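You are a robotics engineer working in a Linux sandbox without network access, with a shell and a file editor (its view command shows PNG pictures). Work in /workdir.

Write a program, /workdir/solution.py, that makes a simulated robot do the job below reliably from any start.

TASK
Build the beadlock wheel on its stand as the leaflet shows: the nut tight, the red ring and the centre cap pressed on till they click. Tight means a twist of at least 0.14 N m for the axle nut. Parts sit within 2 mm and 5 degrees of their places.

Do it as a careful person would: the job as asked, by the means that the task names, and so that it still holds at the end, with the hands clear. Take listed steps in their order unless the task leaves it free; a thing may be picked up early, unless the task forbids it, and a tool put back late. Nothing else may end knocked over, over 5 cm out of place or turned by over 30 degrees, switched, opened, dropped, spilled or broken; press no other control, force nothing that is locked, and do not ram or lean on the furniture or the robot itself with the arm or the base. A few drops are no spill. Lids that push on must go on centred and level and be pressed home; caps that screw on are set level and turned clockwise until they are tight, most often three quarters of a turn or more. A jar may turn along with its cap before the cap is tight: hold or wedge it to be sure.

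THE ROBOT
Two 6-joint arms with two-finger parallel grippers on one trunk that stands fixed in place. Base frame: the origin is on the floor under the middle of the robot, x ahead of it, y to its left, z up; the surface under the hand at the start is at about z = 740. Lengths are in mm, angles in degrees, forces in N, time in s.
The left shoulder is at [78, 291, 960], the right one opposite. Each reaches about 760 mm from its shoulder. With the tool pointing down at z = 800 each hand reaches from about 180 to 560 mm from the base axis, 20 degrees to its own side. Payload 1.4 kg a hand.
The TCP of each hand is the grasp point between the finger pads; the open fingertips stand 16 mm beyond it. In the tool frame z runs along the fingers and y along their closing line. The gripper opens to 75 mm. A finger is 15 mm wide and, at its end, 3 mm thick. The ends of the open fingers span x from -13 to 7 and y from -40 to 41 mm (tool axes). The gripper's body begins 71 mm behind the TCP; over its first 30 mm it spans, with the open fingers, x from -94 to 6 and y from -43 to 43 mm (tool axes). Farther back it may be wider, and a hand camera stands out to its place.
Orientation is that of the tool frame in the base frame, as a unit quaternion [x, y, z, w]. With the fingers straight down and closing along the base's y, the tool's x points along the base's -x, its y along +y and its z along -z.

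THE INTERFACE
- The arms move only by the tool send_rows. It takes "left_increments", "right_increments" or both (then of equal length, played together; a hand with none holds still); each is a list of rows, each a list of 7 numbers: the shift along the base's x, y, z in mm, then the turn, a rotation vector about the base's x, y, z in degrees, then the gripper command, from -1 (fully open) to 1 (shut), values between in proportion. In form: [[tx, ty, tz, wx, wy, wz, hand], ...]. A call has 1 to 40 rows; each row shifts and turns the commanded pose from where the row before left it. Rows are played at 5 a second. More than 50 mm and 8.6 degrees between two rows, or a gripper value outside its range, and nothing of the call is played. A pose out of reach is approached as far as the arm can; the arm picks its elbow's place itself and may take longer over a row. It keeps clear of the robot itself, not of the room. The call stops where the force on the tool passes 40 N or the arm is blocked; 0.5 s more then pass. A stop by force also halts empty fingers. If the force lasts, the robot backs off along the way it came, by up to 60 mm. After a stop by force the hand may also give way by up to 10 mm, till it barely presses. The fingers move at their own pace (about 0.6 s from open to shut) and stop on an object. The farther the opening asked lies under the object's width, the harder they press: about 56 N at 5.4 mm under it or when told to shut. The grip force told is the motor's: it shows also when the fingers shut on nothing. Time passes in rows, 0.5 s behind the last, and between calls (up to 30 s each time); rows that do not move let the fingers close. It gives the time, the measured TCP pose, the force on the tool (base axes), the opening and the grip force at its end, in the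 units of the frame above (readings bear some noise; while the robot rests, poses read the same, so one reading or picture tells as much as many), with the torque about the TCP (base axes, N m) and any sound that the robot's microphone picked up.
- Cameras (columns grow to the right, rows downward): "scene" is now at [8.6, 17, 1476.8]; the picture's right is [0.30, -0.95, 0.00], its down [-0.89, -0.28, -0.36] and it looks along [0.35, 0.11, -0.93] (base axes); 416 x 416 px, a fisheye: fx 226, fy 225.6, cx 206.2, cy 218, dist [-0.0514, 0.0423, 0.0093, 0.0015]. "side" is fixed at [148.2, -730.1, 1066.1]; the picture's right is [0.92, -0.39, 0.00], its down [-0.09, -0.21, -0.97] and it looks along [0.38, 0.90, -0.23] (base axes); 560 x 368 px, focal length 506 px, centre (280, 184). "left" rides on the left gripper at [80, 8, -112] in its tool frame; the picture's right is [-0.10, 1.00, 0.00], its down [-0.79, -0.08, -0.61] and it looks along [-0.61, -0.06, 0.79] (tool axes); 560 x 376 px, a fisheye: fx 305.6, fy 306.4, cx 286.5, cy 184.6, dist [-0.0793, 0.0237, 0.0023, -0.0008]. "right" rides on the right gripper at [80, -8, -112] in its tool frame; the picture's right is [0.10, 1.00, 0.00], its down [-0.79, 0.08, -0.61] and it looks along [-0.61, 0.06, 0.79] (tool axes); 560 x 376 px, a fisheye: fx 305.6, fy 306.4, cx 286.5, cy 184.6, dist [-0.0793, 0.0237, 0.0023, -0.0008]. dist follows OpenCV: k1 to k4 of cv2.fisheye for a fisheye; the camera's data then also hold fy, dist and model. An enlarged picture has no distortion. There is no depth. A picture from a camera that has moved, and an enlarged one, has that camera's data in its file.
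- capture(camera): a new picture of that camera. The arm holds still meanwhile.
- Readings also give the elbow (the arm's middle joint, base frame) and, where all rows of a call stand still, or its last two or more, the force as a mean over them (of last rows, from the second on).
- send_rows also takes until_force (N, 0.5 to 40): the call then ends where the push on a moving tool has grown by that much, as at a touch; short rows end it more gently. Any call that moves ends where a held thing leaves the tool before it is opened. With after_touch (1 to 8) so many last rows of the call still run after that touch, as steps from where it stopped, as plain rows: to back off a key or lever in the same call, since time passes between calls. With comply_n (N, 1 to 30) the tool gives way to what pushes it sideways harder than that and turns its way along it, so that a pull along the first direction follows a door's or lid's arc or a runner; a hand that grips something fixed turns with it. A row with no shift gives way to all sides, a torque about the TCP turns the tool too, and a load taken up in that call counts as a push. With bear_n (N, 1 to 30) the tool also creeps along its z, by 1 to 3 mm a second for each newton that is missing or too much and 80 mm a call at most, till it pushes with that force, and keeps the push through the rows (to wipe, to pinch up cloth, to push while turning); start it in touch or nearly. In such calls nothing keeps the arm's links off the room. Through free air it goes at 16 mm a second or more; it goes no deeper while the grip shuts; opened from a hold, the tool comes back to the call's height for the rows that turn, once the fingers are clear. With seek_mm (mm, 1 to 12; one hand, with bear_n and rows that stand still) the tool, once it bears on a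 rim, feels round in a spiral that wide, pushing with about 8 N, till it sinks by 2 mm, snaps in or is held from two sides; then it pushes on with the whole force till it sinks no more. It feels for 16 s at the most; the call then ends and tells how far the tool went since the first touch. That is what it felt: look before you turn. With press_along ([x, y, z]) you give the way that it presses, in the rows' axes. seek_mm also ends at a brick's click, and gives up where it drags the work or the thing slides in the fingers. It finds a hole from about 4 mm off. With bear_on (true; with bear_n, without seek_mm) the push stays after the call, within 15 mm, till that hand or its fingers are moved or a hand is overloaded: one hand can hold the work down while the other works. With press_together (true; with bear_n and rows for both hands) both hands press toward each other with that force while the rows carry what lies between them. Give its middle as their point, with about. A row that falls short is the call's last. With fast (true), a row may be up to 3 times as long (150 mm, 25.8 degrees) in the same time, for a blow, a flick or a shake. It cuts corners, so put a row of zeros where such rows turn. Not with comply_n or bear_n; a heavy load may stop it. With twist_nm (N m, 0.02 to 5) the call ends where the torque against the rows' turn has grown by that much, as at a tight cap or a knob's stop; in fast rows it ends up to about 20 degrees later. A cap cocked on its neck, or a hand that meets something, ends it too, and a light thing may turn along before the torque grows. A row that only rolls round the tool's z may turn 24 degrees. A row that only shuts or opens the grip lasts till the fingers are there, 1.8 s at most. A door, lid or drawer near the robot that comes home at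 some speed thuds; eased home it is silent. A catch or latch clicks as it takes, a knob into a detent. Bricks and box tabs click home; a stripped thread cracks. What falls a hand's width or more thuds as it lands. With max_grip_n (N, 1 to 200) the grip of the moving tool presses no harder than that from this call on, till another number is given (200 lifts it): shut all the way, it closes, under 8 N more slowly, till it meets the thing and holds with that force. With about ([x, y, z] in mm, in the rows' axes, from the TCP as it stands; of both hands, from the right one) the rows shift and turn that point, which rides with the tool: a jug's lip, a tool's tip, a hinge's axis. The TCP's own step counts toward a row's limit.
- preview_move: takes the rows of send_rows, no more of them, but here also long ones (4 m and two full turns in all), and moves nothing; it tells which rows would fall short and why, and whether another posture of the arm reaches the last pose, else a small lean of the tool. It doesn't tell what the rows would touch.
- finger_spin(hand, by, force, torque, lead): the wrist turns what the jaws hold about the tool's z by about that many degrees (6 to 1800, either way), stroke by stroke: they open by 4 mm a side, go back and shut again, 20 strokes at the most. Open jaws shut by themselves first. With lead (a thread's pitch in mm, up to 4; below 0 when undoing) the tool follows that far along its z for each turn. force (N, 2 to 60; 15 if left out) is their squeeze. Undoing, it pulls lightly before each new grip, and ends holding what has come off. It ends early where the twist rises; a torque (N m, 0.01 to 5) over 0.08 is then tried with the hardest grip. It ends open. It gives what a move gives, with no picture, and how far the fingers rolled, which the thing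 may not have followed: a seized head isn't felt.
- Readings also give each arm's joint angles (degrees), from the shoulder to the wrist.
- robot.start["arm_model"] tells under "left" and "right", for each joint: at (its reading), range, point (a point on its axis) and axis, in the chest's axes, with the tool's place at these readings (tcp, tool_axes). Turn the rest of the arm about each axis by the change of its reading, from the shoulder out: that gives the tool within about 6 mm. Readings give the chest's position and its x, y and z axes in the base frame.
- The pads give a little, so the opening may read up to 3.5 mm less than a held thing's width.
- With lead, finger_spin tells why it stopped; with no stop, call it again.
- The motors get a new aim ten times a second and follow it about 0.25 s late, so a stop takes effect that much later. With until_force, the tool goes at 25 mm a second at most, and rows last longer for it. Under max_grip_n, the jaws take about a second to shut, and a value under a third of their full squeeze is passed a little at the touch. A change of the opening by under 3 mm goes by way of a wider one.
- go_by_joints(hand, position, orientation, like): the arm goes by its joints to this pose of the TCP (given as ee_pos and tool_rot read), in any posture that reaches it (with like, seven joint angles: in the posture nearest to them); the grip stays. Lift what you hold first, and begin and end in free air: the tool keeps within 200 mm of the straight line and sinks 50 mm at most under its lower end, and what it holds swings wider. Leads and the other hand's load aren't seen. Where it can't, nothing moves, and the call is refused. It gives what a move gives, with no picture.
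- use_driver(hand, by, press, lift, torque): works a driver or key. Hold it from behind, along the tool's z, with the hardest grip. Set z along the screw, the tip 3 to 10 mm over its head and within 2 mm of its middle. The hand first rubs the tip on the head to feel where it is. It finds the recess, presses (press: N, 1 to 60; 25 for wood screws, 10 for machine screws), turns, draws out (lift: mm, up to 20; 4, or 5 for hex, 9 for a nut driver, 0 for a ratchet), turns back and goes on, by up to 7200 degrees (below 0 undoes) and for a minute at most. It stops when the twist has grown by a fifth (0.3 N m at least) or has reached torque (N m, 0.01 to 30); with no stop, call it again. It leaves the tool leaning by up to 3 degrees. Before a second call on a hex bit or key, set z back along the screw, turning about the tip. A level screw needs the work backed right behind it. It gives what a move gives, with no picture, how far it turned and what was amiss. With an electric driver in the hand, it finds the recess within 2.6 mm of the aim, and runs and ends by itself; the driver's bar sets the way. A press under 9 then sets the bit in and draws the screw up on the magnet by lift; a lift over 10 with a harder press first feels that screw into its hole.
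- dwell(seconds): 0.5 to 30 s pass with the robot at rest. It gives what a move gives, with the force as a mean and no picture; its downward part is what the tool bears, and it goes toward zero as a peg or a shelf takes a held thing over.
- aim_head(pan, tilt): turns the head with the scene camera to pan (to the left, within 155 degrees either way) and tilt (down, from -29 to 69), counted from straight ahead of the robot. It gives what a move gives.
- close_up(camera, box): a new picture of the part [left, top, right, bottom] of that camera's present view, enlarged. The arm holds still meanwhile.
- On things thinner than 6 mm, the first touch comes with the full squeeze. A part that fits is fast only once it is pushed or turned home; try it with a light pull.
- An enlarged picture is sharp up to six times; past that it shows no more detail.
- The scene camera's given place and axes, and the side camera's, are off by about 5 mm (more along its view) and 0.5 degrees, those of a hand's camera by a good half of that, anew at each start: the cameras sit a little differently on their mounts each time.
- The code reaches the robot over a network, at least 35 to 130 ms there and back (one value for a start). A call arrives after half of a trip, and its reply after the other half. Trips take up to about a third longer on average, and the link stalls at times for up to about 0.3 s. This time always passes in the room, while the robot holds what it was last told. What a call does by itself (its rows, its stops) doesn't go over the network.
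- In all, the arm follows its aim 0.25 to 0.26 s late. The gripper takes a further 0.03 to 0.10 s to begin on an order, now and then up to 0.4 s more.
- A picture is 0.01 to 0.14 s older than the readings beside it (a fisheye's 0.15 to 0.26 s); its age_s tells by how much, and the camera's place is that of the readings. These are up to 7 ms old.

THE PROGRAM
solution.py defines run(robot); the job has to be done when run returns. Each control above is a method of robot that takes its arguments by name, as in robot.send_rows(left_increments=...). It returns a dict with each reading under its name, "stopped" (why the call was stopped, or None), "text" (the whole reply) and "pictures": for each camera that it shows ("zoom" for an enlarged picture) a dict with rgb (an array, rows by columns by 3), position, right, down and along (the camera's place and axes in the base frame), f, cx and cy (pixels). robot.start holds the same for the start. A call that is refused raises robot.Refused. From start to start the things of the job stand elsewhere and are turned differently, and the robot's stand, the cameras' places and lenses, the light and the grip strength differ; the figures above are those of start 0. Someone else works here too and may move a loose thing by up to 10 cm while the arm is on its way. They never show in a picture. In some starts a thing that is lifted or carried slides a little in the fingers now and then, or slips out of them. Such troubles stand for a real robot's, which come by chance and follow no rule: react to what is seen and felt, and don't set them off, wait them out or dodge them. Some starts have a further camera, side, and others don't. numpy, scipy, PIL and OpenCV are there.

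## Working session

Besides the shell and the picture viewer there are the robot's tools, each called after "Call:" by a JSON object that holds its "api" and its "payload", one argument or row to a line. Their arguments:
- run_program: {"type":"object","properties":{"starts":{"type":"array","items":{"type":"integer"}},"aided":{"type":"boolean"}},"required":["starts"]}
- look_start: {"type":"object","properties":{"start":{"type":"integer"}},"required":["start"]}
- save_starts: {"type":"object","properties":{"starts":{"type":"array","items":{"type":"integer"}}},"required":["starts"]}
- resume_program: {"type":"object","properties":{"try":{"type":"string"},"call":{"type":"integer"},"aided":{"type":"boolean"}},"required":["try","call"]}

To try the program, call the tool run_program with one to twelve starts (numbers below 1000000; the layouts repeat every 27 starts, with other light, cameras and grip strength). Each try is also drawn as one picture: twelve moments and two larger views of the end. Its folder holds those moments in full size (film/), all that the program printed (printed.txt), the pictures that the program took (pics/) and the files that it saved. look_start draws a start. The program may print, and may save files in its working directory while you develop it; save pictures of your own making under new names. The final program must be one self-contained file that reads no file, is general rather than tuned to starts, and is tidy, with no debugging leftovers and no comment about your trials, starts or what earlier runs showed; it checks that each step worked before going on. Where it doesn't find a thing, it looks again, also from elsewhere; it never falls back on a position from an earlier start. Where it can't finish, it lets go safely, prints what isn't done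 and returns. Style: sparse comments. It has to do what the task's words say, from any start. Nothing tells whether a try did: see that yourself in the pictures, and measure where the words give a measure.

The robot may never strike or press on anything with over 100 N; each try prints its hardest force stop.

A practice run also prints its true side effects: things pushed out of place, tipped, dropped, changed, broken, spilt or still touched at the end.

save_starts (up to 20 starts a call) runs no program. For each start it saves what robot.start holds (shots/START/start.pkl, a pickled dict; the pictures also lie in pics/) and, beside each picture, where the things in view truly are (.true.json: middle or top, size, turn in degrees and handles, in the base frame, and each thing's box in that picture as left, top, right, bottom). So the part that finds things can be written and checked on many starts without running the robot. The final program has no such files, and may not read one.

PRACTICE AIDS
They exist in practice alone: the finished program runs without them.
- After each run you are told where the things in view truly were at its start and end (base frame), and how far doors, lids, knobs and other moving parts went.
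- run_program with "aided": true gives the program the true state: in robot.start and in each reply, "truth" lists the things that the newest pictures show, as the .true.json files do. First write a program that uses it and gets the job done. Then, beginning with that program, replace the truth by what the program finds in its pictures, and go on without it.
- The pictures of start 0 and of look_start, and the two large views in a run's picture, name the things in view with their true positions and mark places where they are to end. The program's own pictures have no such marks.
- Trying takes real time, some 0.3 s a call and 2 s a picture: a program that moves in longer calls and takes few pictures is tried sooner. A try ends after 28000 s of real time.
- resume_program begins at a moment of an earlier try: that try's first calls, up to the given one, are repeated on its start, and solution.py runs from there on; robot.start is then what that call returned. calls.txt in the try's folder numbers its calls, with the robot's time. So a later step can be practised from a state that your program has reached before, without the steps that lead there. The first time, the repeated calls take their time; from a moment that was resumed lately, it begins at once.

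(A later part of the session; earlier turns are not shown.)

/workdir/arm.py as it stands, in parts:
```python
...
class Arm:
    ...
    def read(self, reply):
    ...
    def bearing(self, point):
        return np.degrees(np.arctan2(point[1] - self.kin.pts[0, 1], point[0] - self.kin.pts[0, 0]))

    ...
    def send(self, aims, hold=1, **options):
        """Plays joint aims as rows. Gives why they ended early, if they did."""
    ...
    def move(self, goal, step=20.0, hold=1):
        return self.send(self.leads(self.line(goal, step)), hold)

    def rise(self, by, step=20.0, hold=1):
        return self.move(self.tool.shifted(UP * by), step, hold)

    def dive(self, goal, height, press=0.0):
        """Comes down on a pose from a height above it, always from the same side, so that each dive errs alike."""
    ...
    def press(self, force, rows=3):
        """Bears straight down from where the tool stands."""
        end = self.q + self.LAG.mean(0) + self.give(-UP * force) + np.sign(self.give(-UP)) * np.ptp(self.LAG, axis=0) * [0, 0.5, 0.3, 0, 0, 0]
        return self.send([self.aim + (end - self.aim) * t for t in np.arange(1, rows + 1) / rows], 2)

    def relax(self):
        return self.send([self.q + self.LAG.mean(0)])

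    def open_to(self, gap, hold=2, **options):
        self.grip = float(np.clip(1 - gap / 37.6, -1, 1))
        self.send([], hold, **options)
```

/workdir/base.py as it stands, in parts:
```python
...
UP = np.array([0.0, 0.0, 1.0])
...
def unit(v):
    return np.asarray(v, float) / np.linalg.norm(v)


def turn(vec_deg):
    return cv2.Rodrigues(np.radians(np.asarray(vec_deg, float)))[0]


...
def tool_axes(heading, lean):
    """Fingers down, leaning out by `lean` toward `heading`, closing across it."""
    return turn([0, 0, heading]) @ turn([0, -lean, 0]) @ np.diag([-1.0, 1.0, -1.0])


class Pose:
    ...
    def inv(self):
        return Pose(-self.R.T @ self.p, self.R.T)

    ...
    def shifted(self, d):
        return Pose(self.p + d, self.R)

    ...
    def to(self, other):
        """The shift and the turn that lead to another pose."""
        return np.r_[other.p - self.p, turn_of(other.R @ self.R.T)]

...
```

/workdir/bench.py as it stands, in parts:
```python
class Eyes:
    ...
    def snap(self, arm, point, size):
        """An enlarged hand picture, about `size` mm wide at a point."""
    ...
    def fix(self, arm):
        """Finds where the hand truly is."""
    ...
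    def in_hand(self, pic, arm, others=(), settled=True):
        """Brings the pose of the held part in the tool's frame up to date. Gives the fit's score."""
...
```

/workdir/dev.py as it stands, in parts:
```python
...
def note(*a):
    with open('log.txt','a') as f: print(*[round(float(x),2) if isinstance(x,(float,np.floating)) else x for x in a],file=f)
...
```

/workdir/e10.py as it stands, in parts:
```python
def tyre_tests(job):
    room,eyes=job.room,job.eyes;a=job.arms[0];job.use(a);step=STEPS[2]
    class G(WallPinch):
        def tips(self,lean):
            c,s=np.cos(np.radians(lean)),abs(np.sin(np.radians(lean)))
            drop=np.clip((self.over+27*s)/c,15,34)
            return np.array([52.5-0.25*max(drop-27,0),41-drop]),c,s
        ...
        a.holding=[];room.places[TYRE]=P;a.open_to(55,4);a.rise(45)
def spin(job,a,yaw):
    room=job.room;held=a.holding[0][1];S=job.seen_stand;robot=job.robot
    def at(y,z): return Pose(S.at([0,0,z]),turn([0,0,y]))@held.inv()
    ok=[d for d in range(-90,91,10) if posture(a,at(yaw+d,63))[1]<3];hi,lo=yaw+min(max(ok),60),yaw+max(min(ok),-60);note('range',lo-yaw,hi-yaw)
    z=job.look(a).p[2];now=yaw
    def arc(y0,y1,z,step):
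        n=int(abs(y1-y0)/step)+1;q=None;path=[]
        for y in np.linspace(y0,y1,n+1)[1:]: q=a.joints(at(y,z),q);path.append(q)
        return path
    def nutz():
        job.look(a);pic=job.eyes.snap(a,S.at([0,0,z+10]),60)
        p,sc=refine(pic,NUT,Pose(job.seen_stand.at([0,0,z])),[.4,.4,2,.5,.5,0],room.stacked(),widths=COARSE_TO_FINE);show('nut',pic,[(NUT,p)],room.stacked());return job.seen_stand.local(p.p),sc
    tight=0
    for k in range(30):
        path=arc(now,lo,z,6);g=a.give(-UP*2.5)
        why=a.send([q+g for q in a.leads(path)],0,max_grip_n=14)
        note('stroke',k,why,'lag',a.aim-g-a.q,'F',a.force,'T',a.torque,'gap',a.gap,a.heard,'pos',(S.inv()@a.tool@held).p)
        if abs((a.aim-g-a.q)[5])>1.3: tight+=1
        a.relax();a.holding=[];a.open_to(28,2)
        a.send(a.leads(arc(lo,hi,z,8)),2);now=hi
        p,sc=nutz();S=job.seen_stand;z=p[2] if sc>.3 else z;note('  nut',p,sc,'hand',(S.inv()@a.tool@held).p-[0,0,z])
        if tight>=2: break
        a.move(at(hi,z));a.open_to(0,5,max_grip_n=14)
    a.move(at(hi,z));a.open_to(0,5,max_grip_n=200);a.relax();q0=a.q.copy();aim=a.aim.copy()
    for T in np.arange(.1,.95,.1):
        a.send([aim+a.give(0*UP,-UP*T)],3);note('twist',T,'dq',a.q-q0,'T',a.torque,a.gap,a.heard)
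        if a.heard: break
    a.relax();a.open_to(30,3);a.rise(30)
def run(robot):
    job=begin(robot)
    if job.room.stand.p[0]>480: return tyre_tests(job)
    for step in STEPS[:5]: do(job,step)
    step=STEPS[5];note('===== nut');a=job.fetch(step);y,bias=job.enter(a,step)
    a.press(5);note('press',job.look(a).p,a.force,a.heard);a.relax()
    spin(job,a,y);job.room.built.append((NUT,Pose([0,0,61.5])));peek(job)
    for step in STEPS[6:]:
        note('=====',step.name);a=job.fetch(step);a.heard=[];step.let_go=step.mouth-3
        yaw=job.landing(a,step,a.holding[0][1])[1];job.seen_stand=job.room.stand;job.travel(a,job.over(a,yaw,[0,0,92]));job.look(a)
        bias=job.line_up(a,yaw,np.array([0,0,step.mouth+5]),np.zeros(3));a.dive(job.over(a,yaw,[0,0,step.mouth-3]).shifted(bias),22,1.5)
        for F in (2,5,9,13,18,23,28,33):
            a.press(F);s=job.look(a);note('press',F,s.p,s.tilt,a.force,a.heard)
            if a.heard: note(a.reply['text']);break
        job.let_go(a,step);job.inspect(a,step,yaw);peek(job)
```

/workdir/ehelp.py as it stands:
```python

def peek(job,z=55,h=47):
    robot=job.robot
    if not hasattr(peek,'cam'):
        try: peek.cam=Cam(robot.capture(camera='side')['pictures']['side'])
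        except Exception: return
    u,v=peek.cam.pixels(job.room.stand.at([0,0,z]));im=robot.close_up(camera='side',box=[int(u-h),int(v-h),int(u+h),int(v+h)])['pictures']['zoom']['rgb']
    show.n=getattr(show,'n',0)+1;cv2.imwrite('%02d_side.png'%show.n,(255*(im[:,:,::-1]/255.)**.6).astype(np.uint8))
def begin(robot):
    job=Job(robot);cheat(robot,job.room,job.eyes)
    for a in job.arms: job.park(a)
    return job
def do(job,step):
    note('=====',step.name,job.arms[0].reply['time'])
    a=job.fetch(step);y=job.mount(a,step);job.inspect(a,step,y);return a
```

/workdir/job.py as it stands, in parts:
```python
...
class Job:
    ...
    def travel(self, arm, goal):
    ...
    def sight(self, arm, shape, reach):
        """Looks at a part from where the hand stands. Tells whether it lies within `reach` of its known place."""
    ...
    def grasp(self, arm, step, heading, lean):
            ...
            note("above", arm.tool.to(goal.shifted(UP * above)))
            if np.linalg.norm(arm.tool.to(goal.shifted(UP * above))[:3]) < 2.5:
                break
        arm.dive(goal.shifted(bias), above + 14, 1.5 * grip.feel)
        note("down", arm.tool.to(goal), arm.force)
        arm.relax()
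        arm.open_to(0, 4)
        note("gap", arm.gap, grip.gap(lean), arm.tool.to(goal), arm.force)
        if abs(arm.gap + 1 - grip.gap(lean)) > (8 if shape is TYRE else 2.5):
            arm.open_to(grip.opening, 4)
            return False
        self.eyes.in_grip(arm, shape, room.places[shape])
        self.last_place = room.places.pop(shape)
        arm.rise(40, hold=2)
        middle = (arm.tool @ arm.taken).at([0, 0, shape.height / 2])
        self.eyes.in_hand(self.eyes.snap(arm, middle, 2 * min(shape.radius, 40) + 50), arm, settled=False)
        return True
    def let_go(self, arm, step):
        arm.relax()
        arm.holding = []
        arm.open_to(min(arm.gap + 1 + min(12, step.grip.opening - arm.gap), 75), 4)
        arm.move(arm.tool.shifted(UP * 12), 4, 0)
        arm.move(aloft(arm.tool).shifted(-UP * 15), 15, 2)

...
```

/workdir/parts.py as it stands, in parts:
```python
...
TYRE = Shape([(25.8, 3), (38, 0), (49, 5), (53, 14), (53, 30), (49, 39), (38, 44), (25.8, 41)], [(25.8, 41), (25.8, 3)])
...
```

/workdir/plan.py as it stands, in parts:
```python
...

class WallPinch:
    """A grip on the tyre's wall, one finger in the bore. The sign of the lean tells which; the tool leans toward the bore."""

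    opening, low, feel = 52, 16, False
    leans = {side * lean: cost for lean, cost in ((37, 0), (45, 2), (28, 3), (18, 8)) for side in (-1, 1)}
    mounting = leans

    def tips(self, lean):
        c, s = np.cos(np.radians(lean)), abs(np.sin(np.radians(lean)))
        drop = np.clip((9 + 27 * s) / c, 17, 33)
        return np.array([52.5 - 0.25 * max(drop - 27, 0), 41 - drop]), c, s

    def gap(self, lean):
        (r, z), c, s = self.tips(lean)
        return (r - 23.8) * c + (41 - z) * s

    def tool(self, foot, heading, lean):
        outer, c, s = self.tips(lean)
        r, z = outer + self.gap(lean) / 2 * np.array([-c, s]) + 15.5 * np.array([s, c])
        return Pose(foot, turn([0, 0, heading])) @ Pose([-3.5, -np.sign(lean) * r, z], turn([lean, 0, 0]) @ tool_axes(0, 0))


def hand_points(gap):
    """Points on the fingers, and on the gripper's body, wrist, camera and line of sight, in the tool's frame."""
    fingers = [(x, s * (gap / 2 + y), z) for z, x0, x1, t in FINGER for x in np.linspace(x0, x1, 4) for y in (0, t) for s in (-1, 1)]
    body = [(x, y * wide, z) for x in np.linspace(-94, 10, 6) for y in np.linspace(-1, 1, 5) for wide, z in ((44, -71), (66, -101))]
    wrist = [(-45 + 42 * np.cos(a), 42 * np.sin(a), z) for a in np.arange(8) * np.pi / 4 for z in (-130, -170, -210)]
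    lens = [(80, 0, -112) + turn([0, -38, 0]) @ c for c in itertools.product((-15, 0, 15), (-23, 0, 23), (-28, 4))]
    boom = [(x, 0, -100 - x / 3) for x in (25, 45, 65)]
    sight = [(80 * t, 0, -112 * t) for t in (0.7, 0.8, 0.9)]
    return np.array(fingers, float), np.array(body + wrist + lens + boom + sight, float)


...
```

Call:
{"api": "run_program", "payload": {
  "starts": [2,10]
}}

```text
start 2: the program crashed; ended at 312 s after 199 calls; force stops 0; side effects: none; picture: runs/020_start2/film.png
truly, at the start (base frame, mm): hexagon hub middle [350.0, 168.0, 758.0], turned -35.0 degrees; back rim half middle [320.0, 329.0, 748.0], turned 13.0 degrees; brass weight ring middle [381.0, -103.0, 753.0], turned 50.0 degrees; crawler tyre middle [472.0, 311.0, 762.0], turned -101.0 degrees; front rim half middle [467.0, 32.0, 753.0], turned -161.0 degrees; axle nut middle [365.0, 72.0, 748.0], turned -16.0 degrees; beadlock ring middle [583.0, 102.0, 743.0], turned -93.0 degrees; centre cap middle [312.0, 68.0, 745.0], turned -90.0 degrees; wheel stand middle [465.0, 165.0, 776.0], turned -90.0 degrees; printed bumper middle [420.0, -185.0, 749.0], turned -6.0 degrees; brown mailer left inner wall middle [402.0, -299.0, 741.0], turned to -0.0 degrees (shut 90.0, open 0.0); brown mailer left wall top middle [402.0, -330.0, 741.0], turned to -0.0 degrees (shut 90.0, open 0.0); brown mailer left front ear middle [323.0, -373.0, 741.0], turned to -0.0 degrees (shut 90.0, open 0.0); brown mailer left outer wall middle [402.0, -363.0, 741.0], turned to -0.0 degrees (shut 90.0, open 0.0); door lever middle [139.0, 572.0, 1021.0], turned to -0.0 degrees (shut 0.0, open 40.0); wheel leaflet middle [740.0, 110.0, 873.0], turned -90.0 degrees
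truly, at the end (base frame, mm): hexagon hub middle [465.0, 164.0, 784.0], turned -18.0 degrees; back rim half middle [465.0, 164.0, 765.0], turned -18.0 degrees; brass weight ring middle [381.0, -103.0, 753.0], turned 50.0 degrees; crawler tyre middle [486.0, 272.0, 767.0], turned -103.0 degrees; front rim half middle [467.0, 32.0, 753.0], turned -161.0 degrees; axle nut middle [365.0, 72.0, 748.0], turned -16.0 degrees; beadlock ring middle [583.0, 102.0, 743.0], turned -93.0 degrees; centre cap middle [312.0, 68.0, 745.0], turned -90.0 degrees; door lever middle [139.0, 572.0, 1021.0], turned to -0.0 degrees (shut 0.0, open 40.0); brown mailer left front ear middle [323.0, -373.0, 741.0], turned to -0.0 degrees (shut 90.0, open 0.0); brown mailer front wall middle [322.0, -480.0, 741.0], turned to 0.0 degrees (shut 90.0, open 0.0); brown mailer left wall top middle [402.0, -330.0, 741.0], turned to -0.0 degrees (shut 90.0, open 0.0); brown mailer left outer wall middle [402.0, -363.0, 741.0], turned to -0.0 degrees (shut 90.0, open 0.0); brown mailer left inner wall middle [402.0, -299.0, 741.0], turned to -0.0 degrees (shut 90.0, open 0.0); wheel stand middle [465.0, 165.0, 776.0], turned -90.0 degrees; brown mailer middle [402.0, -480.0, 741.0], turned -90.0 degrees
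truly, parts that move: brown mailer left inner wall turns from 90 (shut) to 0 (open) degrees: -0 at the start, -0 to -0 on the way, -0 at the end; brown mailer left wall top turns from 90 (shut) to 0 (open) degrees: -0 at the start, -0 to -0 on the way, -0 at the end; brown mailer left front ear turns from 90 (shut) to 0 (open) degrees: -0 at the start, -0 to -0 on the way, -0 at the end; brown mailer left outer wall turns from 90 (shut) to 0 (open) degrees: -0 at the start, -0 to -0 on the way, -0 at the end; door lever turns from 0 (shut) to 40 (open) degrees: -0 at the start, -0 to -0 on the way, -0 at the end; door turns from 0 (shut) to 100 (open) degrees: 0 at the start, 0 to 0 on the way, 0 at the end; brown mailer front wall turns from 90 (shut) to 0 (open) degrees: 0 at the start, 0 to 0 on the way, 0 at the end
Traceback (most recent call last):
  File "solution.py", line 1576, in run
    for step in STEPS[:5]: do(job,step)
                           ~~^^^^^^^^^^
  File "solution.py", line 1523, in do
    a=job.fetch(step);y=job.mount(a,step);job.inspect(a,step,y);return a
  File "solution.py", line 1375, in fetch
    if self.grasp(arm, step, heading, lean):
       ~~~~~~~~~~^^^^^^^^^^^^^^^^^^^^^^^^^^
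  File "solution.py", line 1388, in grasp
    if not self.sight(arm, shape, 6):
           ~~~~~~~~~~^^^^^^^^^^^^^^^
  File "solution.py", line 1325, in sight
    self.find(shape, self.room.places[shape].p)
    ~~~~~~~~~^^^^^^^^^^^^^^^^^^^^^^^^^^^^^^^^^^
  File "solution.py", line 1361, in find
    raise Trouble("the %s is nowhere to be seen" % NAMES[shape])
<run_path>.Trouble: the tyre is nowhere to be seen

start 10: the program ran to its end; ended at 399 s after 266 calls; force stops 0; side effects: none; picture: runs/020_start10/film.png
truly, at the start (base frame, mm): hexagon hub middle [325.0, 96.0, 758.0], turned -35.0 degrees; back rim half middle [330.0, 304.0, 748.0], turned -2.0 degrees; brass weight ring middle [406.0, 156.0, 753.0], turned -72.0 degrees; crawler tyre middle [465.0, 294.0, 762.0], turned 65.0 degrees; front rim half middle [424.0, -166.0, 753.0], turned -13.0 degrees; axle nut middle [606.0, 267.0, 748.0], turned -78.0 degrees; beadlock ring middle [504.0, -27.0, 743.0], turned -105.0 degrees; centre cap middle [619.0, 1.0, 745.0], turned 2.0 degrees; printed bumper middle [470.0, -235.0, 749.0], turned -6.0 degrees; wheel stand middle [515.0, 115.0, 776.0], turned -90.0 degrees; door lever middle [189.0, 522.0, 1021.0], turned to -0.0 degrees (shut 0.0, open 40.0); brown mailer left inner wall middle [452.0, -349.0, 741.0], turned to -0.0 degrees (shut 90.0, open 0.0); brown mailer left wall top middle [452.0, -380.0, 741.0], turned to -0.0 degrees (shut 90.0, open 0.0); brown mailer left front ear middle [373.0, -423.0, 741.0], turned to -0.0 degrees (shut 90.0, open 0.0)
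truly, at the end (base frame, mm): hexagon hub middle [325.0, 96.0, 758.0], turned -35.0 degrees; back rim half middle [330.0, 304.0, 748.0], turned -2.0 degrees; brass weight ring middle [402.0, 148.0, 753.0], turned -71.0 degrees; crawler tyre middle [429.0, 221.0, 762.0], turned 60.0 degrees; front rim half middle [424.0, -166.0, 753.0], turned -13.0 degrees; axle nut middle [606.0, 267.0, 748.0], turned -78.0 degrees; beadlock ring middle [504.0, -27.0, 743.0], turned -105.0 degrees; centre cap middle [619.0, 1.0, 745.0], turned 2.0 degrees; wheel stand middle [515.0, 115.0, 776.0], turned -90.0 degrees; brown mailer left front ear middle [373.0, -423.0, 741.0], turned to -0.0 degrees (shut 90.0, open 0.0); brown mailer left inner wall middle [452.0, -349.0, 741.0], turned to -0.0 degrees (shut 90.0, open 0.0); brown mailer left wall top middle [452.0, -380.0, 741.0], turned to -0.0 degrees (shut 90.0, open 0.0); brown mailer front wall middle [372.0, -530.0, 741.0], turned to 0.0 degrees (shut 90.0, open 0.0); brown mailer left outer wall middle [452.0, -413.0, 741.0], turned to -0.0 degrees (shut 90.0, open 0.0); printed bumper middle [470.0, -235.0, 749.0], turned -6.0 degrees; brown mailer middle [452.0, -530.0, 741.0], turned -90.0 degrees
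truly, parts that move: door lever turns from 0 (shut) to 40 (open) degrees: -0 at the start, -0 to -0 on the way, -0 at the end; brown mailer left inner wall turns from 90 (shut) to 0 (open) degrees: -0 at the start, -0 to -0 on the way, -0 at the end; brown mailer left wall top turns from 90 (shut) to 0 (open) degrees: -0 at the start, -0 to -0 on the way, -0 at the end; brown mailer left front ear turns from 90 (shut) to 0 (open) degrees: -0 at the start, -0 to -0 on the way, -0 at the end; door turns from 0 (shut) to 100 (open) degrees: 0 at the start, 0 to 0 on the way, 0 at the end; brown mailer front wall turns from 90 (shut) to 0 (open) degrees: 0 at the start, 0 to 0 on the way, 0 at the end; brown mailer left outer wall turns from 90 (shut) to 0 (open) degrees: -0 at the start, -0 to -0 on the way, -0 at the end
```

```bash
cd /workdir; grep "TYRE" runs/020_start10/log.txt; grep "=====\|try\|deeper\|felt\|placed\|WEAK\|^gap" runs/020_start2/log.txt | cut -c1-150 | sed '/===== nut/,$d';  sed -n '/===== nut/,$p' runs/020_start2/log.txt | grep -v "fix\|   stand\|   hand\|still\|since\|locate\|plan" | cut -c1-260
```

```text
TYRE 37 9 0 err 0.54 1.01 gap 41.03 41.7 41.3 41.3 moved [0.22 0.4  0.45] tilt 0.39 0.84
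TYRE 37 9 -2 err -0.41 0.9 gap 41.03 41.3 41.7 41.7 moved [-0.9   2.39 -0.2 ] tilt 0.9 0.97
TYRE 37 9 2 err -2.28 -2.85 gap 41.03 32.1 30.8 30.9 moved [-3.37 -0.05 -5.71] tilt 15.94 0.87
TYRE 37 5 0 err -2.09 0.87 gap 38.93 41.3 41.2 41.2 moved [0.3  3.45 4.63] tilt 0.3 0.93
TYRE 37 5 -2 err 0.41 0.71 gap 38.93 32.0 31.2 31.2 moved [-1.65  2.85 -2.52] tilt 20.31 0.83
TYRE 37 5 2 err 1.12 2.13 gap 38.93 32.9 30.8 30.7 moved [1.36 2.57 1.22] tilt 21.71 0.82
TYRE 45 5 0 err -0.6 0.02 gap 43.1 42.3 42.3 42.0 moved [1.67 1.95 0.11] tilt 0.62 0.89
TYRE 45 5 -2 err -1.72 -1.71 gap 43.1 42.4 42.4 42.2 moved [ 0.62  1.63 -1.98] tilt 0.16 0.87
TYRE 45 5 2 err 0.71 1.07 gap 43.1 42.6 42.6 42.2 moved [1.92 0.19 1.3 ] tilt 1.09 0.92
TYRE 45 3 0 err -0.07 0.18 gap 41.64 41.7 42.0 41.7 moved [-0.49  0.49  1.27] tilt 1.24 0.86
TYRE 28 5 0 err -0.09 0.73 gap 34.74 32.5 30.7 31.0 moved [-1.22 -0.95  1.86] tilt 9.59 0.91
TYRE 28 5 -2 err 0.87 0.43 gap 34.74 32.0 30.5 30.4 moved [-0.16  0.03  1.25] tilt 11.66 0.9
TYRE 28 5 2 err 0.54 0.81 gap 34.74 31.4 31.0 30.9 moved [-0.12 -0.11  2.42] tilt 10.41 0.91
TYRE 28 9 0 err -0.09 0.22 gap 36.87 32.6 31.2 31.2 moved [2.19 0.32 2.01] tilt 17.94 0.75
TYRE 18 7 0 err -0.47 0.06 gap 32.28 30.4 30.4 30.1 moved [-0.89 -1.31  5.14] tilt 8.92 0.86
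TYRE 8 12 0 err -0.72 0.03 gap 30.64 30.1 30.1 30.1 moved [1.84 0.63 5.68] tilt 7.13 0.83
===== hub 2.2
gap 13.3 14 [-0.57 -1.83 -0.82 -0.15  0.06 -0.39] [-0.5 -0.9 -0.1]
 try [ 0.22  0.13 65.59] 0.56 [ 1.3 -0.1  1.7] []
placed [ 0.12 -0.15 25.34] -0.04 0.67 0.61
===== back rim half 59.7
gap 54.5 56 [ 1.57 -0.23 -1.21 -0.28 -0.47 -0.35] [0.8 0.5 0. ]
 try [-1.04 -0.48 43.99] 0.44 [-0.2  0.4  2.2] []
placed [-0.13 -0.22 18.05] 0.3 0.27 0.6
===== tyre 135.4
gap 28.4 41.03 [-1.38  0.31 -7.69  0.23 -0.28 -0.54] [-3.4 -0.7  1.6]
gap 28.0 41.03 [-2.48 -1.5  -7.44  0.4   0.44 -0.56] [-2.6 -0.3  1.1]
gap 27.3 41.03 [-3.22 -3.59 -6.98  0.14  0.57 -0.29] [-0.7  0.7  1.4]
WEAK FIX 0.57
WEAK FIX 0.5
```

```bash
cd /workdir; python3 - <<'EOF'
s=open('plan.py').read()
a=s.index('class WallPinch');b=s.index('def hand_points')
s=s[:a]+'''class WallPinch:
    """A slanting grip on the tyre's wall: one finger on the bore's edge, the other off the table under the shoulder."""

    opening, low, feel = 58, 0, True
    leans = mounting = {45: 0, -45: 0, 40: 1, -40: 1}

    def gap(self, lean):
        return 43

    def tool(self, foot, heading, lean):
        c, s = np.cos(np.radians(lean)), abs(np.sin(np.radians(lean)))
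        r, z = np.array([55.5, 2.5 * s]) + self.opening / 2 * np.array([-c, s]) + 15.5 * np.array([s, c])
        return Pose(foot, turn([0, 0, heading])) @ Pose([-3.5, -np.sign(lean) * r, z], turn([lean, 0, 0]) @ tool_axes(0, 0))


'''+s[b:]
open('plan.py','w').write(s)
s=open('job.py').read()
s=s.replace('''        arm.move(arm.tool.shifted(UP * 12), 4, 0)
''','''        arm.move(arm.tool.shifted(-25 * arm.tool.R[:, 2] if step.shape is TYRE else 12 * UP), 4, 0)
''')
s=s.replace("> (8 if shape is TYRE else 2.5)","> (4 if shape is TYRE else 2.5)")
open('job.py','w').write(s)
s=open('e10.py').read()
a=s.index('    class G(');b=s.index('def spin(')
s=s[:a]+'''    g=WallPinch()
    for cant,side,up in [(45,0,0),(45,2.5,0),(45,-2,0),(45,0,2.5),(40,0,0),(40,2.5,0),(40,-2,0),(40,0,2.5),(35,0,0),(35,2.5,0),(35,-2,0),(45,0,0),(40,0,0)]:
        P=room.places[TYRE];h=a.bearing(P.p)+20
        a.open_to(58,0);job.travel(a,g.tool(P.p,h,-cant).shifted(UP*52));job.sight(a,TYRE,25);P=room.places[TYRE]
        T=g.tool(P.p,h,-cant);ax=unit((T.p-P.p)*[1,1,0]);T=T.shifted(ax*side+UP*up)
        a.dive(T.shifted(UP*52),14);eyes.fix(a);bias=a.tool.to(T.shifted(UP*52))[:3];a.dive(T.shifted(bias),66,1.5*(up==0));e=a.tool.to(T)[:3];F=a.force;a.relax();a.open_to(0,4);g1=a.gap;e2=a.tool.to(T)[:3]
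        try:
            a.holding=[(TYRE,a.tool.inv()@P)];a.taken=a.holding[0][1];del room.places[TYRE];T2=a.tool
            a.rise(30,hold=2);a.send([],20);sc=eyes.in_hand(eyes.snap(a,(a.tool@a.taken).at([0,0,22]),130),a,settled=False);t=(a.tool@a.holding[0][1]).tilt;g2=a.gap
            a.move(T2.shifted(3*ax),6);a.press(8);g3=a.gap;a.relax()
            note('TYRE',cant,side,up,'err',e@ax,e[2],F[2],'gap',g1,g2,g3,'moved',e2,'tilt',t,sc,a.taken.to(a.holding[0][1])[:3])
        except Slipped: note('TYRE',cant,side,'slipped',g1)
        room.places[TYRE]=P;job.let_go(a,step)
'''+s[b:]
s=s.replace("    if job.room.stand.p[0]>480: return tyre_tests(job)\n","    if job.room.stand.p[1]>150: return tyre_tests(job)\n")
open('e10.py','w').write(s)
EOF
./build.sh devdata.py dev.py job.py ehelp.py e10.py
```

```text
(no output)
```

Call:
{"api": "run_program", "payload": {
  "starts": [2,1]
}}

```text
start 2: the program crashed; ended at 53 s after 34 calls; force stops 0; side effects: none; picture: runs/021_start2/film.png
truly, at the start (base frame, mm): hexagon hub middle [350.0, 168.0, 758.0], turned -35.0 degrees; back rim half middle [320.0, 329.0, 748.0], turned 13.0 degrees; brass weight ring middle [381.0, -103.0, 753.0], turned 50.0 degrees; crawler tyre middle [472.0, 311.0, 762.0], turned -101.0 degrees; front rim half middle [467.0, 32.0, 753.0], turned -161.0 degrees; axle nut middle [365.0, 72.0, 748.0], turned -16.0 degrees; beadlock ring middle [583.0, 102.0, 743.0], turned -93.0 degrees; centre cap middle [312.0, 68.0, 745.0], turned -90.0 degrees; wheel stand middle [465.0, 165.0, 776.0], turned -90.0 degrees; printed bumper middle [420.0, -185.0, 749.0], turned -6.0 degrees; brown mailer left inner wall middle [402.0, -299.0, 741.0], turned to -0.0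 degrees (shut 90.0, open 0.0); brown mailer left wall top middle [402.0, -330.0, 741.0], turned to -0.0 degrees (shut 90.0, open 0.0); brown mailer left front ear middle [323.0, -373.0, 741.0], turned to -0.0 degrees (shut 90.0, open 0.0); brown mailer left outer wall middle [402.0, -363.0, 741.0], turned to -0.0 degrees (shut 90.0, open 0.0); door lever middle [139.0, 572.0, 1021.0], turned to -0.0 degrees (shut 0.0, open 40.0); wheel leaflet middle [740.0, 110.0, 873.0], turned -90.0 degrees
truly, at the end (base frame, mm): hexagon hub middle [350.0, 168.0, 758.0], turned -35.0 degrees; back rim half middle [320.0, 329.0, 748.0], turned 13.0 degrees; brass weight ring middle [381.0, -103.0, 753.0], turned 50.0 degrees; crawler tyre middle [518.0, 359.0, 762.0], turned -102.0 degrees; front rim half middle [467.0, 32.0, 753.0], turned -161.0 degrees; axle nut middle [365.0, 72.0, 748.0], turned -16.0 degrees; beadlock ring middle [583.0, 102.0, 743.0], turned -93.0 degrees; centre cap middle [312.0, 68.0, 745.0], turned -90.0 degrees; wheel stand middle [465.0, 165.0, 776.0], turned -90.0 degrees; brown mailer left front ear middle [323.0, -373.0, 741.0], turned to -0.0 degrees (shut 90.0, open 0.0); brown mailer front wall middle [322.0, -480.0, 741.0], turned to 0.0 degrees (shut 90.0, open 0.0); brown mailer left wall top middle [402.0, -330.0, 741.0], turned to -0.0 degrees (shut 90.0, open 0.0); brown mailer left outer wall middle [402.0, -363.0, 741.0], turned to -0.0 degrees (shut 90.0, open 0.0); brown mailer left inner wall middle [402.0, -299.0, 741.0], turned to -0.0 degrees (shut 90.0, open 0.0); brown mailer middle [402.0, -480.0, 741.0], turned -90.0 degrees; printed bumper middle [420.0, -185.0, 749.0], turned -6.0 degrees
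truly, parts that move: brown mailer left inner wall turns from 90 (shut) to 0 (open) degrees: -0 at the start, -0 to -0 on the way, -0 at the end; brown mailer left wall top turns from 90 (shut) to 0 (open) degrees: -0 at the start, -0 to -0 on the way, -0 at the end; brown mailer left front ear turns from 90 (shut) to 0 (open) degrees: -0 at the start, -0 to -0 on the way, -0 at the end; brown mailer left outer wall turns from 90 (shut) to 0 (open) degrees: -0 at the start, -0 to -0 on the way, -0 at the end; door lever turns from 0 (shut) to 40 (open) degrees: -0 at the start, -0 to -0 on the way, -0 at the end; door turns from 0 (shut) to 100 (open) degrees: 0 at the start, 0 to 0 on the way, 0 at the end; brown mailer front wall turns from 90 (shut) to 0 (open) degrees: 0 at the start, 0 to 0 on the way, 0 at the end
Traceback (most recent call last):
  File "solution.py", line 1563, in run
    if job.room.stand.p[1]>150: return tyre_tests(job)
                                       ~~~~~~~~~~^^^^^
  File "solution.py", line 1523, in tyre_tests
    a.open_to(58,0);job.travel(a,g.tool(P.p,h,-cant).shifted(UP*52));job.sight(a,TYRE,25);P=room.places[TYRE]
                    ~~~~~~~~~~^^^^^^^^^^^^^^^^^^^^^^^^^^^^^^^^^^^^^^
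  File "solution.py", line 1266, in travel
    raise Trouble("the %s arm was stopped on its way" % arm.side)
<run_path>.Trouble: the left arm was stopped on its way

start 1: the program crashed; ended at 430 s after 276 calls; force stops 0; side effects: none; picture: runs/021_start1/film.png
truly, at the start (base frame, mm): hexagon hub middle [377.0, 61.0, 758.0], turned 158.0 degrees; back rim half middle [472.0, 163.0, 748.0], turned 15.0 degrees; brass weight ring middle [236.0, 9.0, 753.0], turned -152.0 degrees; crawler tyre middle [591.0, 41.0, 762.0], turned 92.0 degrees; front rim half middle [301.0, -135.0, 753.0], turned 154.0 degrees; axle nut middle [494.0, -115.0, 748.0], turned -76.0 degrees; beadlock ring middle [356.0, -229.0, 743.0], turned -13.0 degrees; centre cap middle [255.0, -78.0, 745.0], turned 25.0 degrees; door lever middle [467.0, 483.0, 1021.0], turned to -0.0 degrees (shut 0.0, open 40.0); door middle [263.0, 687.0, 999.0], turned to 0.0 degrees (shut 0.0, open 100.0); wheel leaflet middle [566.0, -316.0, 873.0], turned -128.0 degrees; wheel stand middle [410.0, -35.0, 776.0], turned -135.0 degrees; printed bumper middle [131.0, -251.0, 749.0], turned -51.0 degrees
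truly, at the end (base frame, mm): hexagon hub middle [410.0, -36.0, 784.0], turned 138.0 degrees; back rim half middle [410.0, -36.0, 765.0], turned 18.0 degrees; brass weight ring middle [233.0, 10.0, 753.0], turned -151.0 degrees; crawler tyre middle [412.0, -38.0, 784.0], turned 68.0 degrees; front rim half middle [301.0, -135.0, 753.0], turned 154.0 degrees; axle nut middle [494.0, -115.0, 748.0], turned -76.0 degrees; beadlock ring middle [356.0, -229.0, 743.0], turned -13.0 degrees; centre cap middle [255.0, -78.0, 745.0], turned 25.0 degrees; wheel stand middle [410.0, -35.0, 776.0], turned -135.0 degrees; printed bumper middle [131.0, -251.0, 749.0], turned -51.0 degrees; brown mailer left lid wing middle [92.0, -490.0, 741.0], turned to 0.0 degrees (shut 90.0, open 0.0); brown mailer lid middle [22.0, -560.0, 741.0], turned to -0.0 degrees (shut 90.0, open 0.0); brown mailer back wall middle [-33.0, -504.0, 741.0], turned to -0.0 degrees (shut 90.0, open 0.0); wheel leaflet middle [566.0, -316.0, 873.0], turned -128.0 degrees; brown mailer tuck flap middle [75.0, -613.0, 741.0], turned to -0.0 degrees (shut 90.0, open 0.0); brown mailer middle [-91.0, -447.0, 741.0], turned -135.0 degrees
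truly, parts that move: door lever turns from 0 (shut) to 40 (open) degrees: -0 at the start, -0 to -0 on the way, -0 at the end; door turns from 0 (shut) to 100 (open) degrees: 0 at the start, 0 to 0 on the way, 0 at the end; brown mailer lid turns from 90 (shut) to 0 (open) degrees: -0 at the start, -0 to -0 on the way, -0 at the end; brown mailer back wall turns from 90 (shut) to 0 (open) degrees: -0 at the start, -0 to -0 on the way, -0 at the end; brown mailer tuck flap turns from 90 (shut) to 0 (open) degrees: -0 at the start, -0 to -0 on the way, -0 at the end; brown mailer front wall turns from 90 (shut) to 0 (open) degrees: 0 at the start, 0 to 0 on the way, 0 at the end; brown mailer left lid wing turns from 90 (shut) to 0 (open) degrees: 0 at the start, 0 to 0 on the way, 0 at the end; brown mailer left inner wall turns from 90 (shut) to 0 (open) degrees: -0 at the start, -0 to -0 on the way, -0 at the end
Traceback (most recent call last):
  File "solution.py", line 1564, in run
    for step in STEPS[:5]: do(job,step)
                           ~~^^^^^^^^^^
  File "solution.py", line 1516, in do
    a=job.fetch(step);y=job.mount(a,step);job.inspect(a,step,y);return a
  File "solution.py", line 1372, in fetch
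    raise Trouble("the %s could not be taken" % step.name)
<run_path>.Trouble: the brass ring could not be taken
```

```bash
cd /workdir; grep "TYRE" runs/021_start2/log.txt; grep "=====\|try\|deeper\|felt\|placed\|WEAK\|^gap" runs/021_start1/log.txt | cut -c1-150 | sed '/===== nut/,$d';  sed -n '/===== nut/,$p' runs/021_start1/log.txt | grep -v "fix\|   stand\|   hand\|still\|since\|locate\|plan" | cut -c1-260
```

```text
TYRE 45 0 0 err 12.64 -73.19 -0.4 gap 0.1 0.1 0.1 moved [ 12.3   19.82 -69.77] tilt 0.7 0.24 [0. 0. 0.]
===== hub 2.0
gap 13.0 14 [ 0.9   0.95 -0.01  0.24  0.27 -0.18] [0.1 0.8 0.1]
 try [-1.09  1.42 73.29] 0.21 [ 4.3 -3.7  9.9] []
 try [-1.77 -0.24 73.5 ] 0.16 [-0.1 -0.3  5.3] []
 try [-1.97 -0.41 73.38] 0.62 [ 3.7 -4.4  8.7] []
 try [ 0.16  0.35 66.72] 0.29 [0.3 0.1 1.1] []
placed [ 0.26  0.12 26.6 ] 0.12 0.86 0.62
===== back rim half 124.6
gap 54.6 56 [-0.33 -0.98 -1.26  0.09  0.26  0.06] [-0.6 -0.1  1.4]
 try [-1.07 -0.53 43.66] 0.16 [-1.9  2.7  1.7] []
placed [-0.19 -0.12 17.85] -0.18 0.42 0.66
===== tyre 209.0
gap 42.0 43 [ 1.6   0.44 -1.31  0.47  0.05  0.01] [-1.3  0.1 -0.2]
 try [-0.93  0.58 23.74] 0.86 [1.  0.  2.9] []
 deeper [ 1.76  0.05 22.98] 0.6 [2.  0.2 1.1] []
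placed [-0.19 -0.19 22.17] -0.02 0.2 0.28
===== brass ring 300.4
gap 0.2 50.7 [  1.41  -1.39 -18.89  -0.66  -0.39  -0.41] [0.1 1.6 1. ]
gap 0.0 50.7 [  1.64  -0.71 -21.48  -0.63  -0.14  -0.2 ] [ 1.1 -1.5 -0.3]
gap 0.0 50.7 [  3.26  -4.48 -25.71  -0.49   0.04  -0.18] [0.4 0.2 1.4]
gap 0.0 50.7 [  2.17   0.88 -22.95  -0.78   0.02  -0.24] [-0.5  1.1  1.3]
gap 0.0 50.7 [ -0.08  -4.56 -12.09  -1.57  -0.12  -0.28] [ 2.7 -1.4 -1.2]
```

```bash
cd /workdir && ls && wc -l *.py && cat build.sh && cat base.py
```

```text
D.pkl
H.pkl
__pycache__
arm.py
base.py
bench.py
build.sh
dev.py
dev0.py
devdata.py
e1.py
e10.py
e2.py
e3.py
e4.py
e5.py
e6.py
e7.py
e8.py
e9.py
ehelp.py
grid.py
job.py
lay.py
lay2.py
model.py
mont.py
parts.py
pics
plan.py
runs
shots
sight.py
solution.py
start0
t1.py
t10.py
t11.py
t12.py
t13.py
t14.py
t15.py
t16.py
t17.py
t18.py
t19.py
t2.py
t20.py
t21.py
t22.out
t22.py
t23.py
t24.py
t25.py
t26.py
t27.py
t3.py
t4.py
t5.py
t6.py
t7.py
t8.py
t9.py
util.py
v
   210 arm.py
   151 base.py
   218 bench.py
    28 dev.py
    32 dev0.py
     3 devdata.py
    23 e1.py
    59 e10.py
    35 e2.py
    28 e3.py
    13 e4.py
    29 e5.py
    55 e6.py
    32 e7.py
    30 e8.py
    14 e9.py
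    15 ehelp.py
    92 grid.py
   278 job.py
     9 lay.py
    18 lay2.py
   265 model.py
    13 mont.py
    42 parts.py
   155 plan.py
    59 sight.py
  1575 solution.py
    14 t1.py
    33 t10.py
    17 t11.py
    15 t12.py
    31 t13.py
    21 t14.py
    18 t15.py
     8 t16.py
    16 t17.py
    13 t18.py
    10 t19.py
    13 t2.py
     7 t20.py
    13 t21.py
    19 t22.py
    16 t23.py
     9 t24.py
     7 t25.py
    11 t26.py
     8 t27.py
    43 t3.py
    17 t4.py
    20 t5.py
    40 t6.py
    28 t7.py
    16 t8.py
    21 t9.py
    47 util.py
  4012 total
#!/bin/bash
cd /workdir; cat base.py grid.py model.py parts.py sight.py arm.py plan.py bench.py "$@" > solution.py; python3 -m py_compile solution.py
import copy
import itertools

import numpy as np
import cv2
from scipy.spatial.transform import Rotation as Rot

UP = np.array([0.0, 0.0, 1.0])
TABLE = 740.0


def unit(v):
    return np.asarray(v, float) / np.linalg.norm(v)


def turn(vec_deg):
    return cv2.Rodrigues(np.radians(np.asarray(vec_deg, float)))[0]


def turn_of(matrix):
    return Rot.from_matrix(matrix).as_rotvec(degrees=True)


def tool_axes(heading, lean):
    """Fingers down, leaning out by `lean` toward `heading`, closing across it."""
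    return turn([0, 0, heading]) @ turn([0, -lean, 0]) @ np.diag([-1.0, 1.0, -1.0])


class Pose:
    def __init__(self, p, R=None):
        self.p = np.array(p, float)
        self.R = np.eye(3) if R is None else np.array(R, float)

    def __matmul__(self, other):
        return Pose(self.p + self.R @ other.p, self.R @ other.R)

    def inv(self):
        return Pose(-self.R.T @ self.p, self.R.T)

    def at(self, pts):
        return np.asarray(pts, float) @ self.R.T + self.p

    def local(self, pts):
        return (np.asarray(pts, float) - self.p) @ self.R

    def shifted(self, d):
        return Pose(self.p + d, self.R)

    def turned(self, vec_deg, about):
        S = turn(vec_deg)
        return Pose(about + S @ (self.p - about), S @ self.R)

    def to(self, other):
        """The shift and the turn that lead to another pose."""
        return np.r_[other.p - self.p, turn_of(other.R @ self.R.T)]

    def plus(self, step):
        return Pose(self.p + step[:3], turn(step[3:]) @ self.R)

    @property
    def tilt(self):
        return np.degrees(np.arccos(np.clip(self.R[2, 2], -1, 1)))

    @property
    def yaw(self):
        return np.degrees(np.arctan2(self.R[1, 0] - self.R[0, 1], self.R[0, 0] + self.R[1, 1]))


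class Cam:
    def __init__(self, pic):
        self.rgb = pic.get("rgb")
        self.p = np.array(pic["position"], float)
        u, _, vt = np.linalg.svd(np.array([pic["right"], pic["down"], pic["along"]], float).T)
        self.R = u @ vt
        self.f = np.array([pic["f"], pic.get("fy", pic["f"])], float)
        self.c = np.array([pic["cx"], pic["cy"]], float)
        self.k = np.array(pic["dist"], float) if pic.get("model") == "fisheye" else None

    def pixels(self, pts):
        v = (np.asarray(pts, float) - self.p) @ self.R
        if self.k is None:
            return v[..., :2] / v[..., 2:] * self.f + self.c
        r = np.hypot(v[..., 0], v[..., 1]) + 1e-9
        t = np.arctan2(r, v[..., 2])
        t = t * (1 + sum(k * t ** (2 * i + 2) for i, k in enumerate(self.k)))
        return v[..., :2] * (t / r)[..., None] * self.f + self.c

    def rays(self, uv):
        m = (np.asarray(uv, float) - self.c) / self.f
        if self.k is None:
            v = np.concatenate([m, np.ones_like(m[..., :1])], -1)
        else:
            ts = np.linspace(0, 1.4, 300)
            r = np.linalg.norm(m, axis=-1, keepdims=True) + 1e-9
            t = np.interp(r, ts * (1 + sum(k * ts ** (2 * i + 2) for i, k in enumerate(self.k))), ts)
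            v = np.concatenate([m / r * np.sin(t), np.cos(t)], -1)
        return v / np.linalg.norm(v, axis=-1, keepdims=True) @ self.R.T

    def on_plane(self, uv, z):
        d = self.rays(uv)
        return self.p + d * ((z - self.p[2]) / np.minimum(d[..., 2:], -1e-3))

    def placed(self, pose):
        other = copy.copy(self)
        other.p, other.R = pose.p, pose.R
        return other

    @property
    def pose(self):
        return Pose(self.p, self.R)


class Kinematics:
    def __init__(self, model, chest):
        keep = [0, 1, 3, 4, 5, 6]
        self.q0 = np.array(model["at"], float)[keep]
        self.lim = np.array(model["range"], float)[keep]
        self.lim[2, 0] = 16
        self.pts = np.array(model["point"], float)[keep] + chest
        self.axes = np.array([unit(a) for a in np.array(model["axis"], float)[keep]])
        self.tcp = np.array(model["tcp"], float) + chest
        u, _, vt = np.linalg.svd(np.array(model["tool_axes"], float).T)
        self.R0 = u @ vt

    def forward(self, q):
        """The tool's pose, and a point and the direction of each joint's axis."""
        R, t = np.eye(3), np.zeros(3)
        pts, axes = [], []
        for a, p, d in zip(self.axes, self.pts, np.radians(q - self.q0)):
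            pts.append(R @ p + t)
            axes.append(R @ a)
            S = cv2.Rodrigues(a * d)[0]
            t = R @ (p - S @ p) + t
            R = R @ S
        return Pose(R @ self.tcp + t, R @ self.R0), np.array(pts), np.array(axes)

    def inverse(self, goal, q):
        q, last = np.array(q, float), np.inf
        for i in range(50):
            now, pts, axes = self.forward(q)
            e = np.r_[goal.p - now.p, 200 * cv2.Rodrigues(goal.R @ now.R.T)[0].ravel()]
            miss = np.linalg.norm(e)
            if miss < 0.02:
                return q
            if i > 8 and miss > 0.98 * last:
                break
            last = miss
            J = np.c_[np.cross(axes, now.p - pts), 200 * axes].T
            dq = np.degrees(np.linalg.solve(J.T @ J + 30 * np.eye(6), J.T @ e))
            q = np.clip(q + dq * min(1, 30 / np.abs(dq).max()), *self.lim.T)
        return None
```

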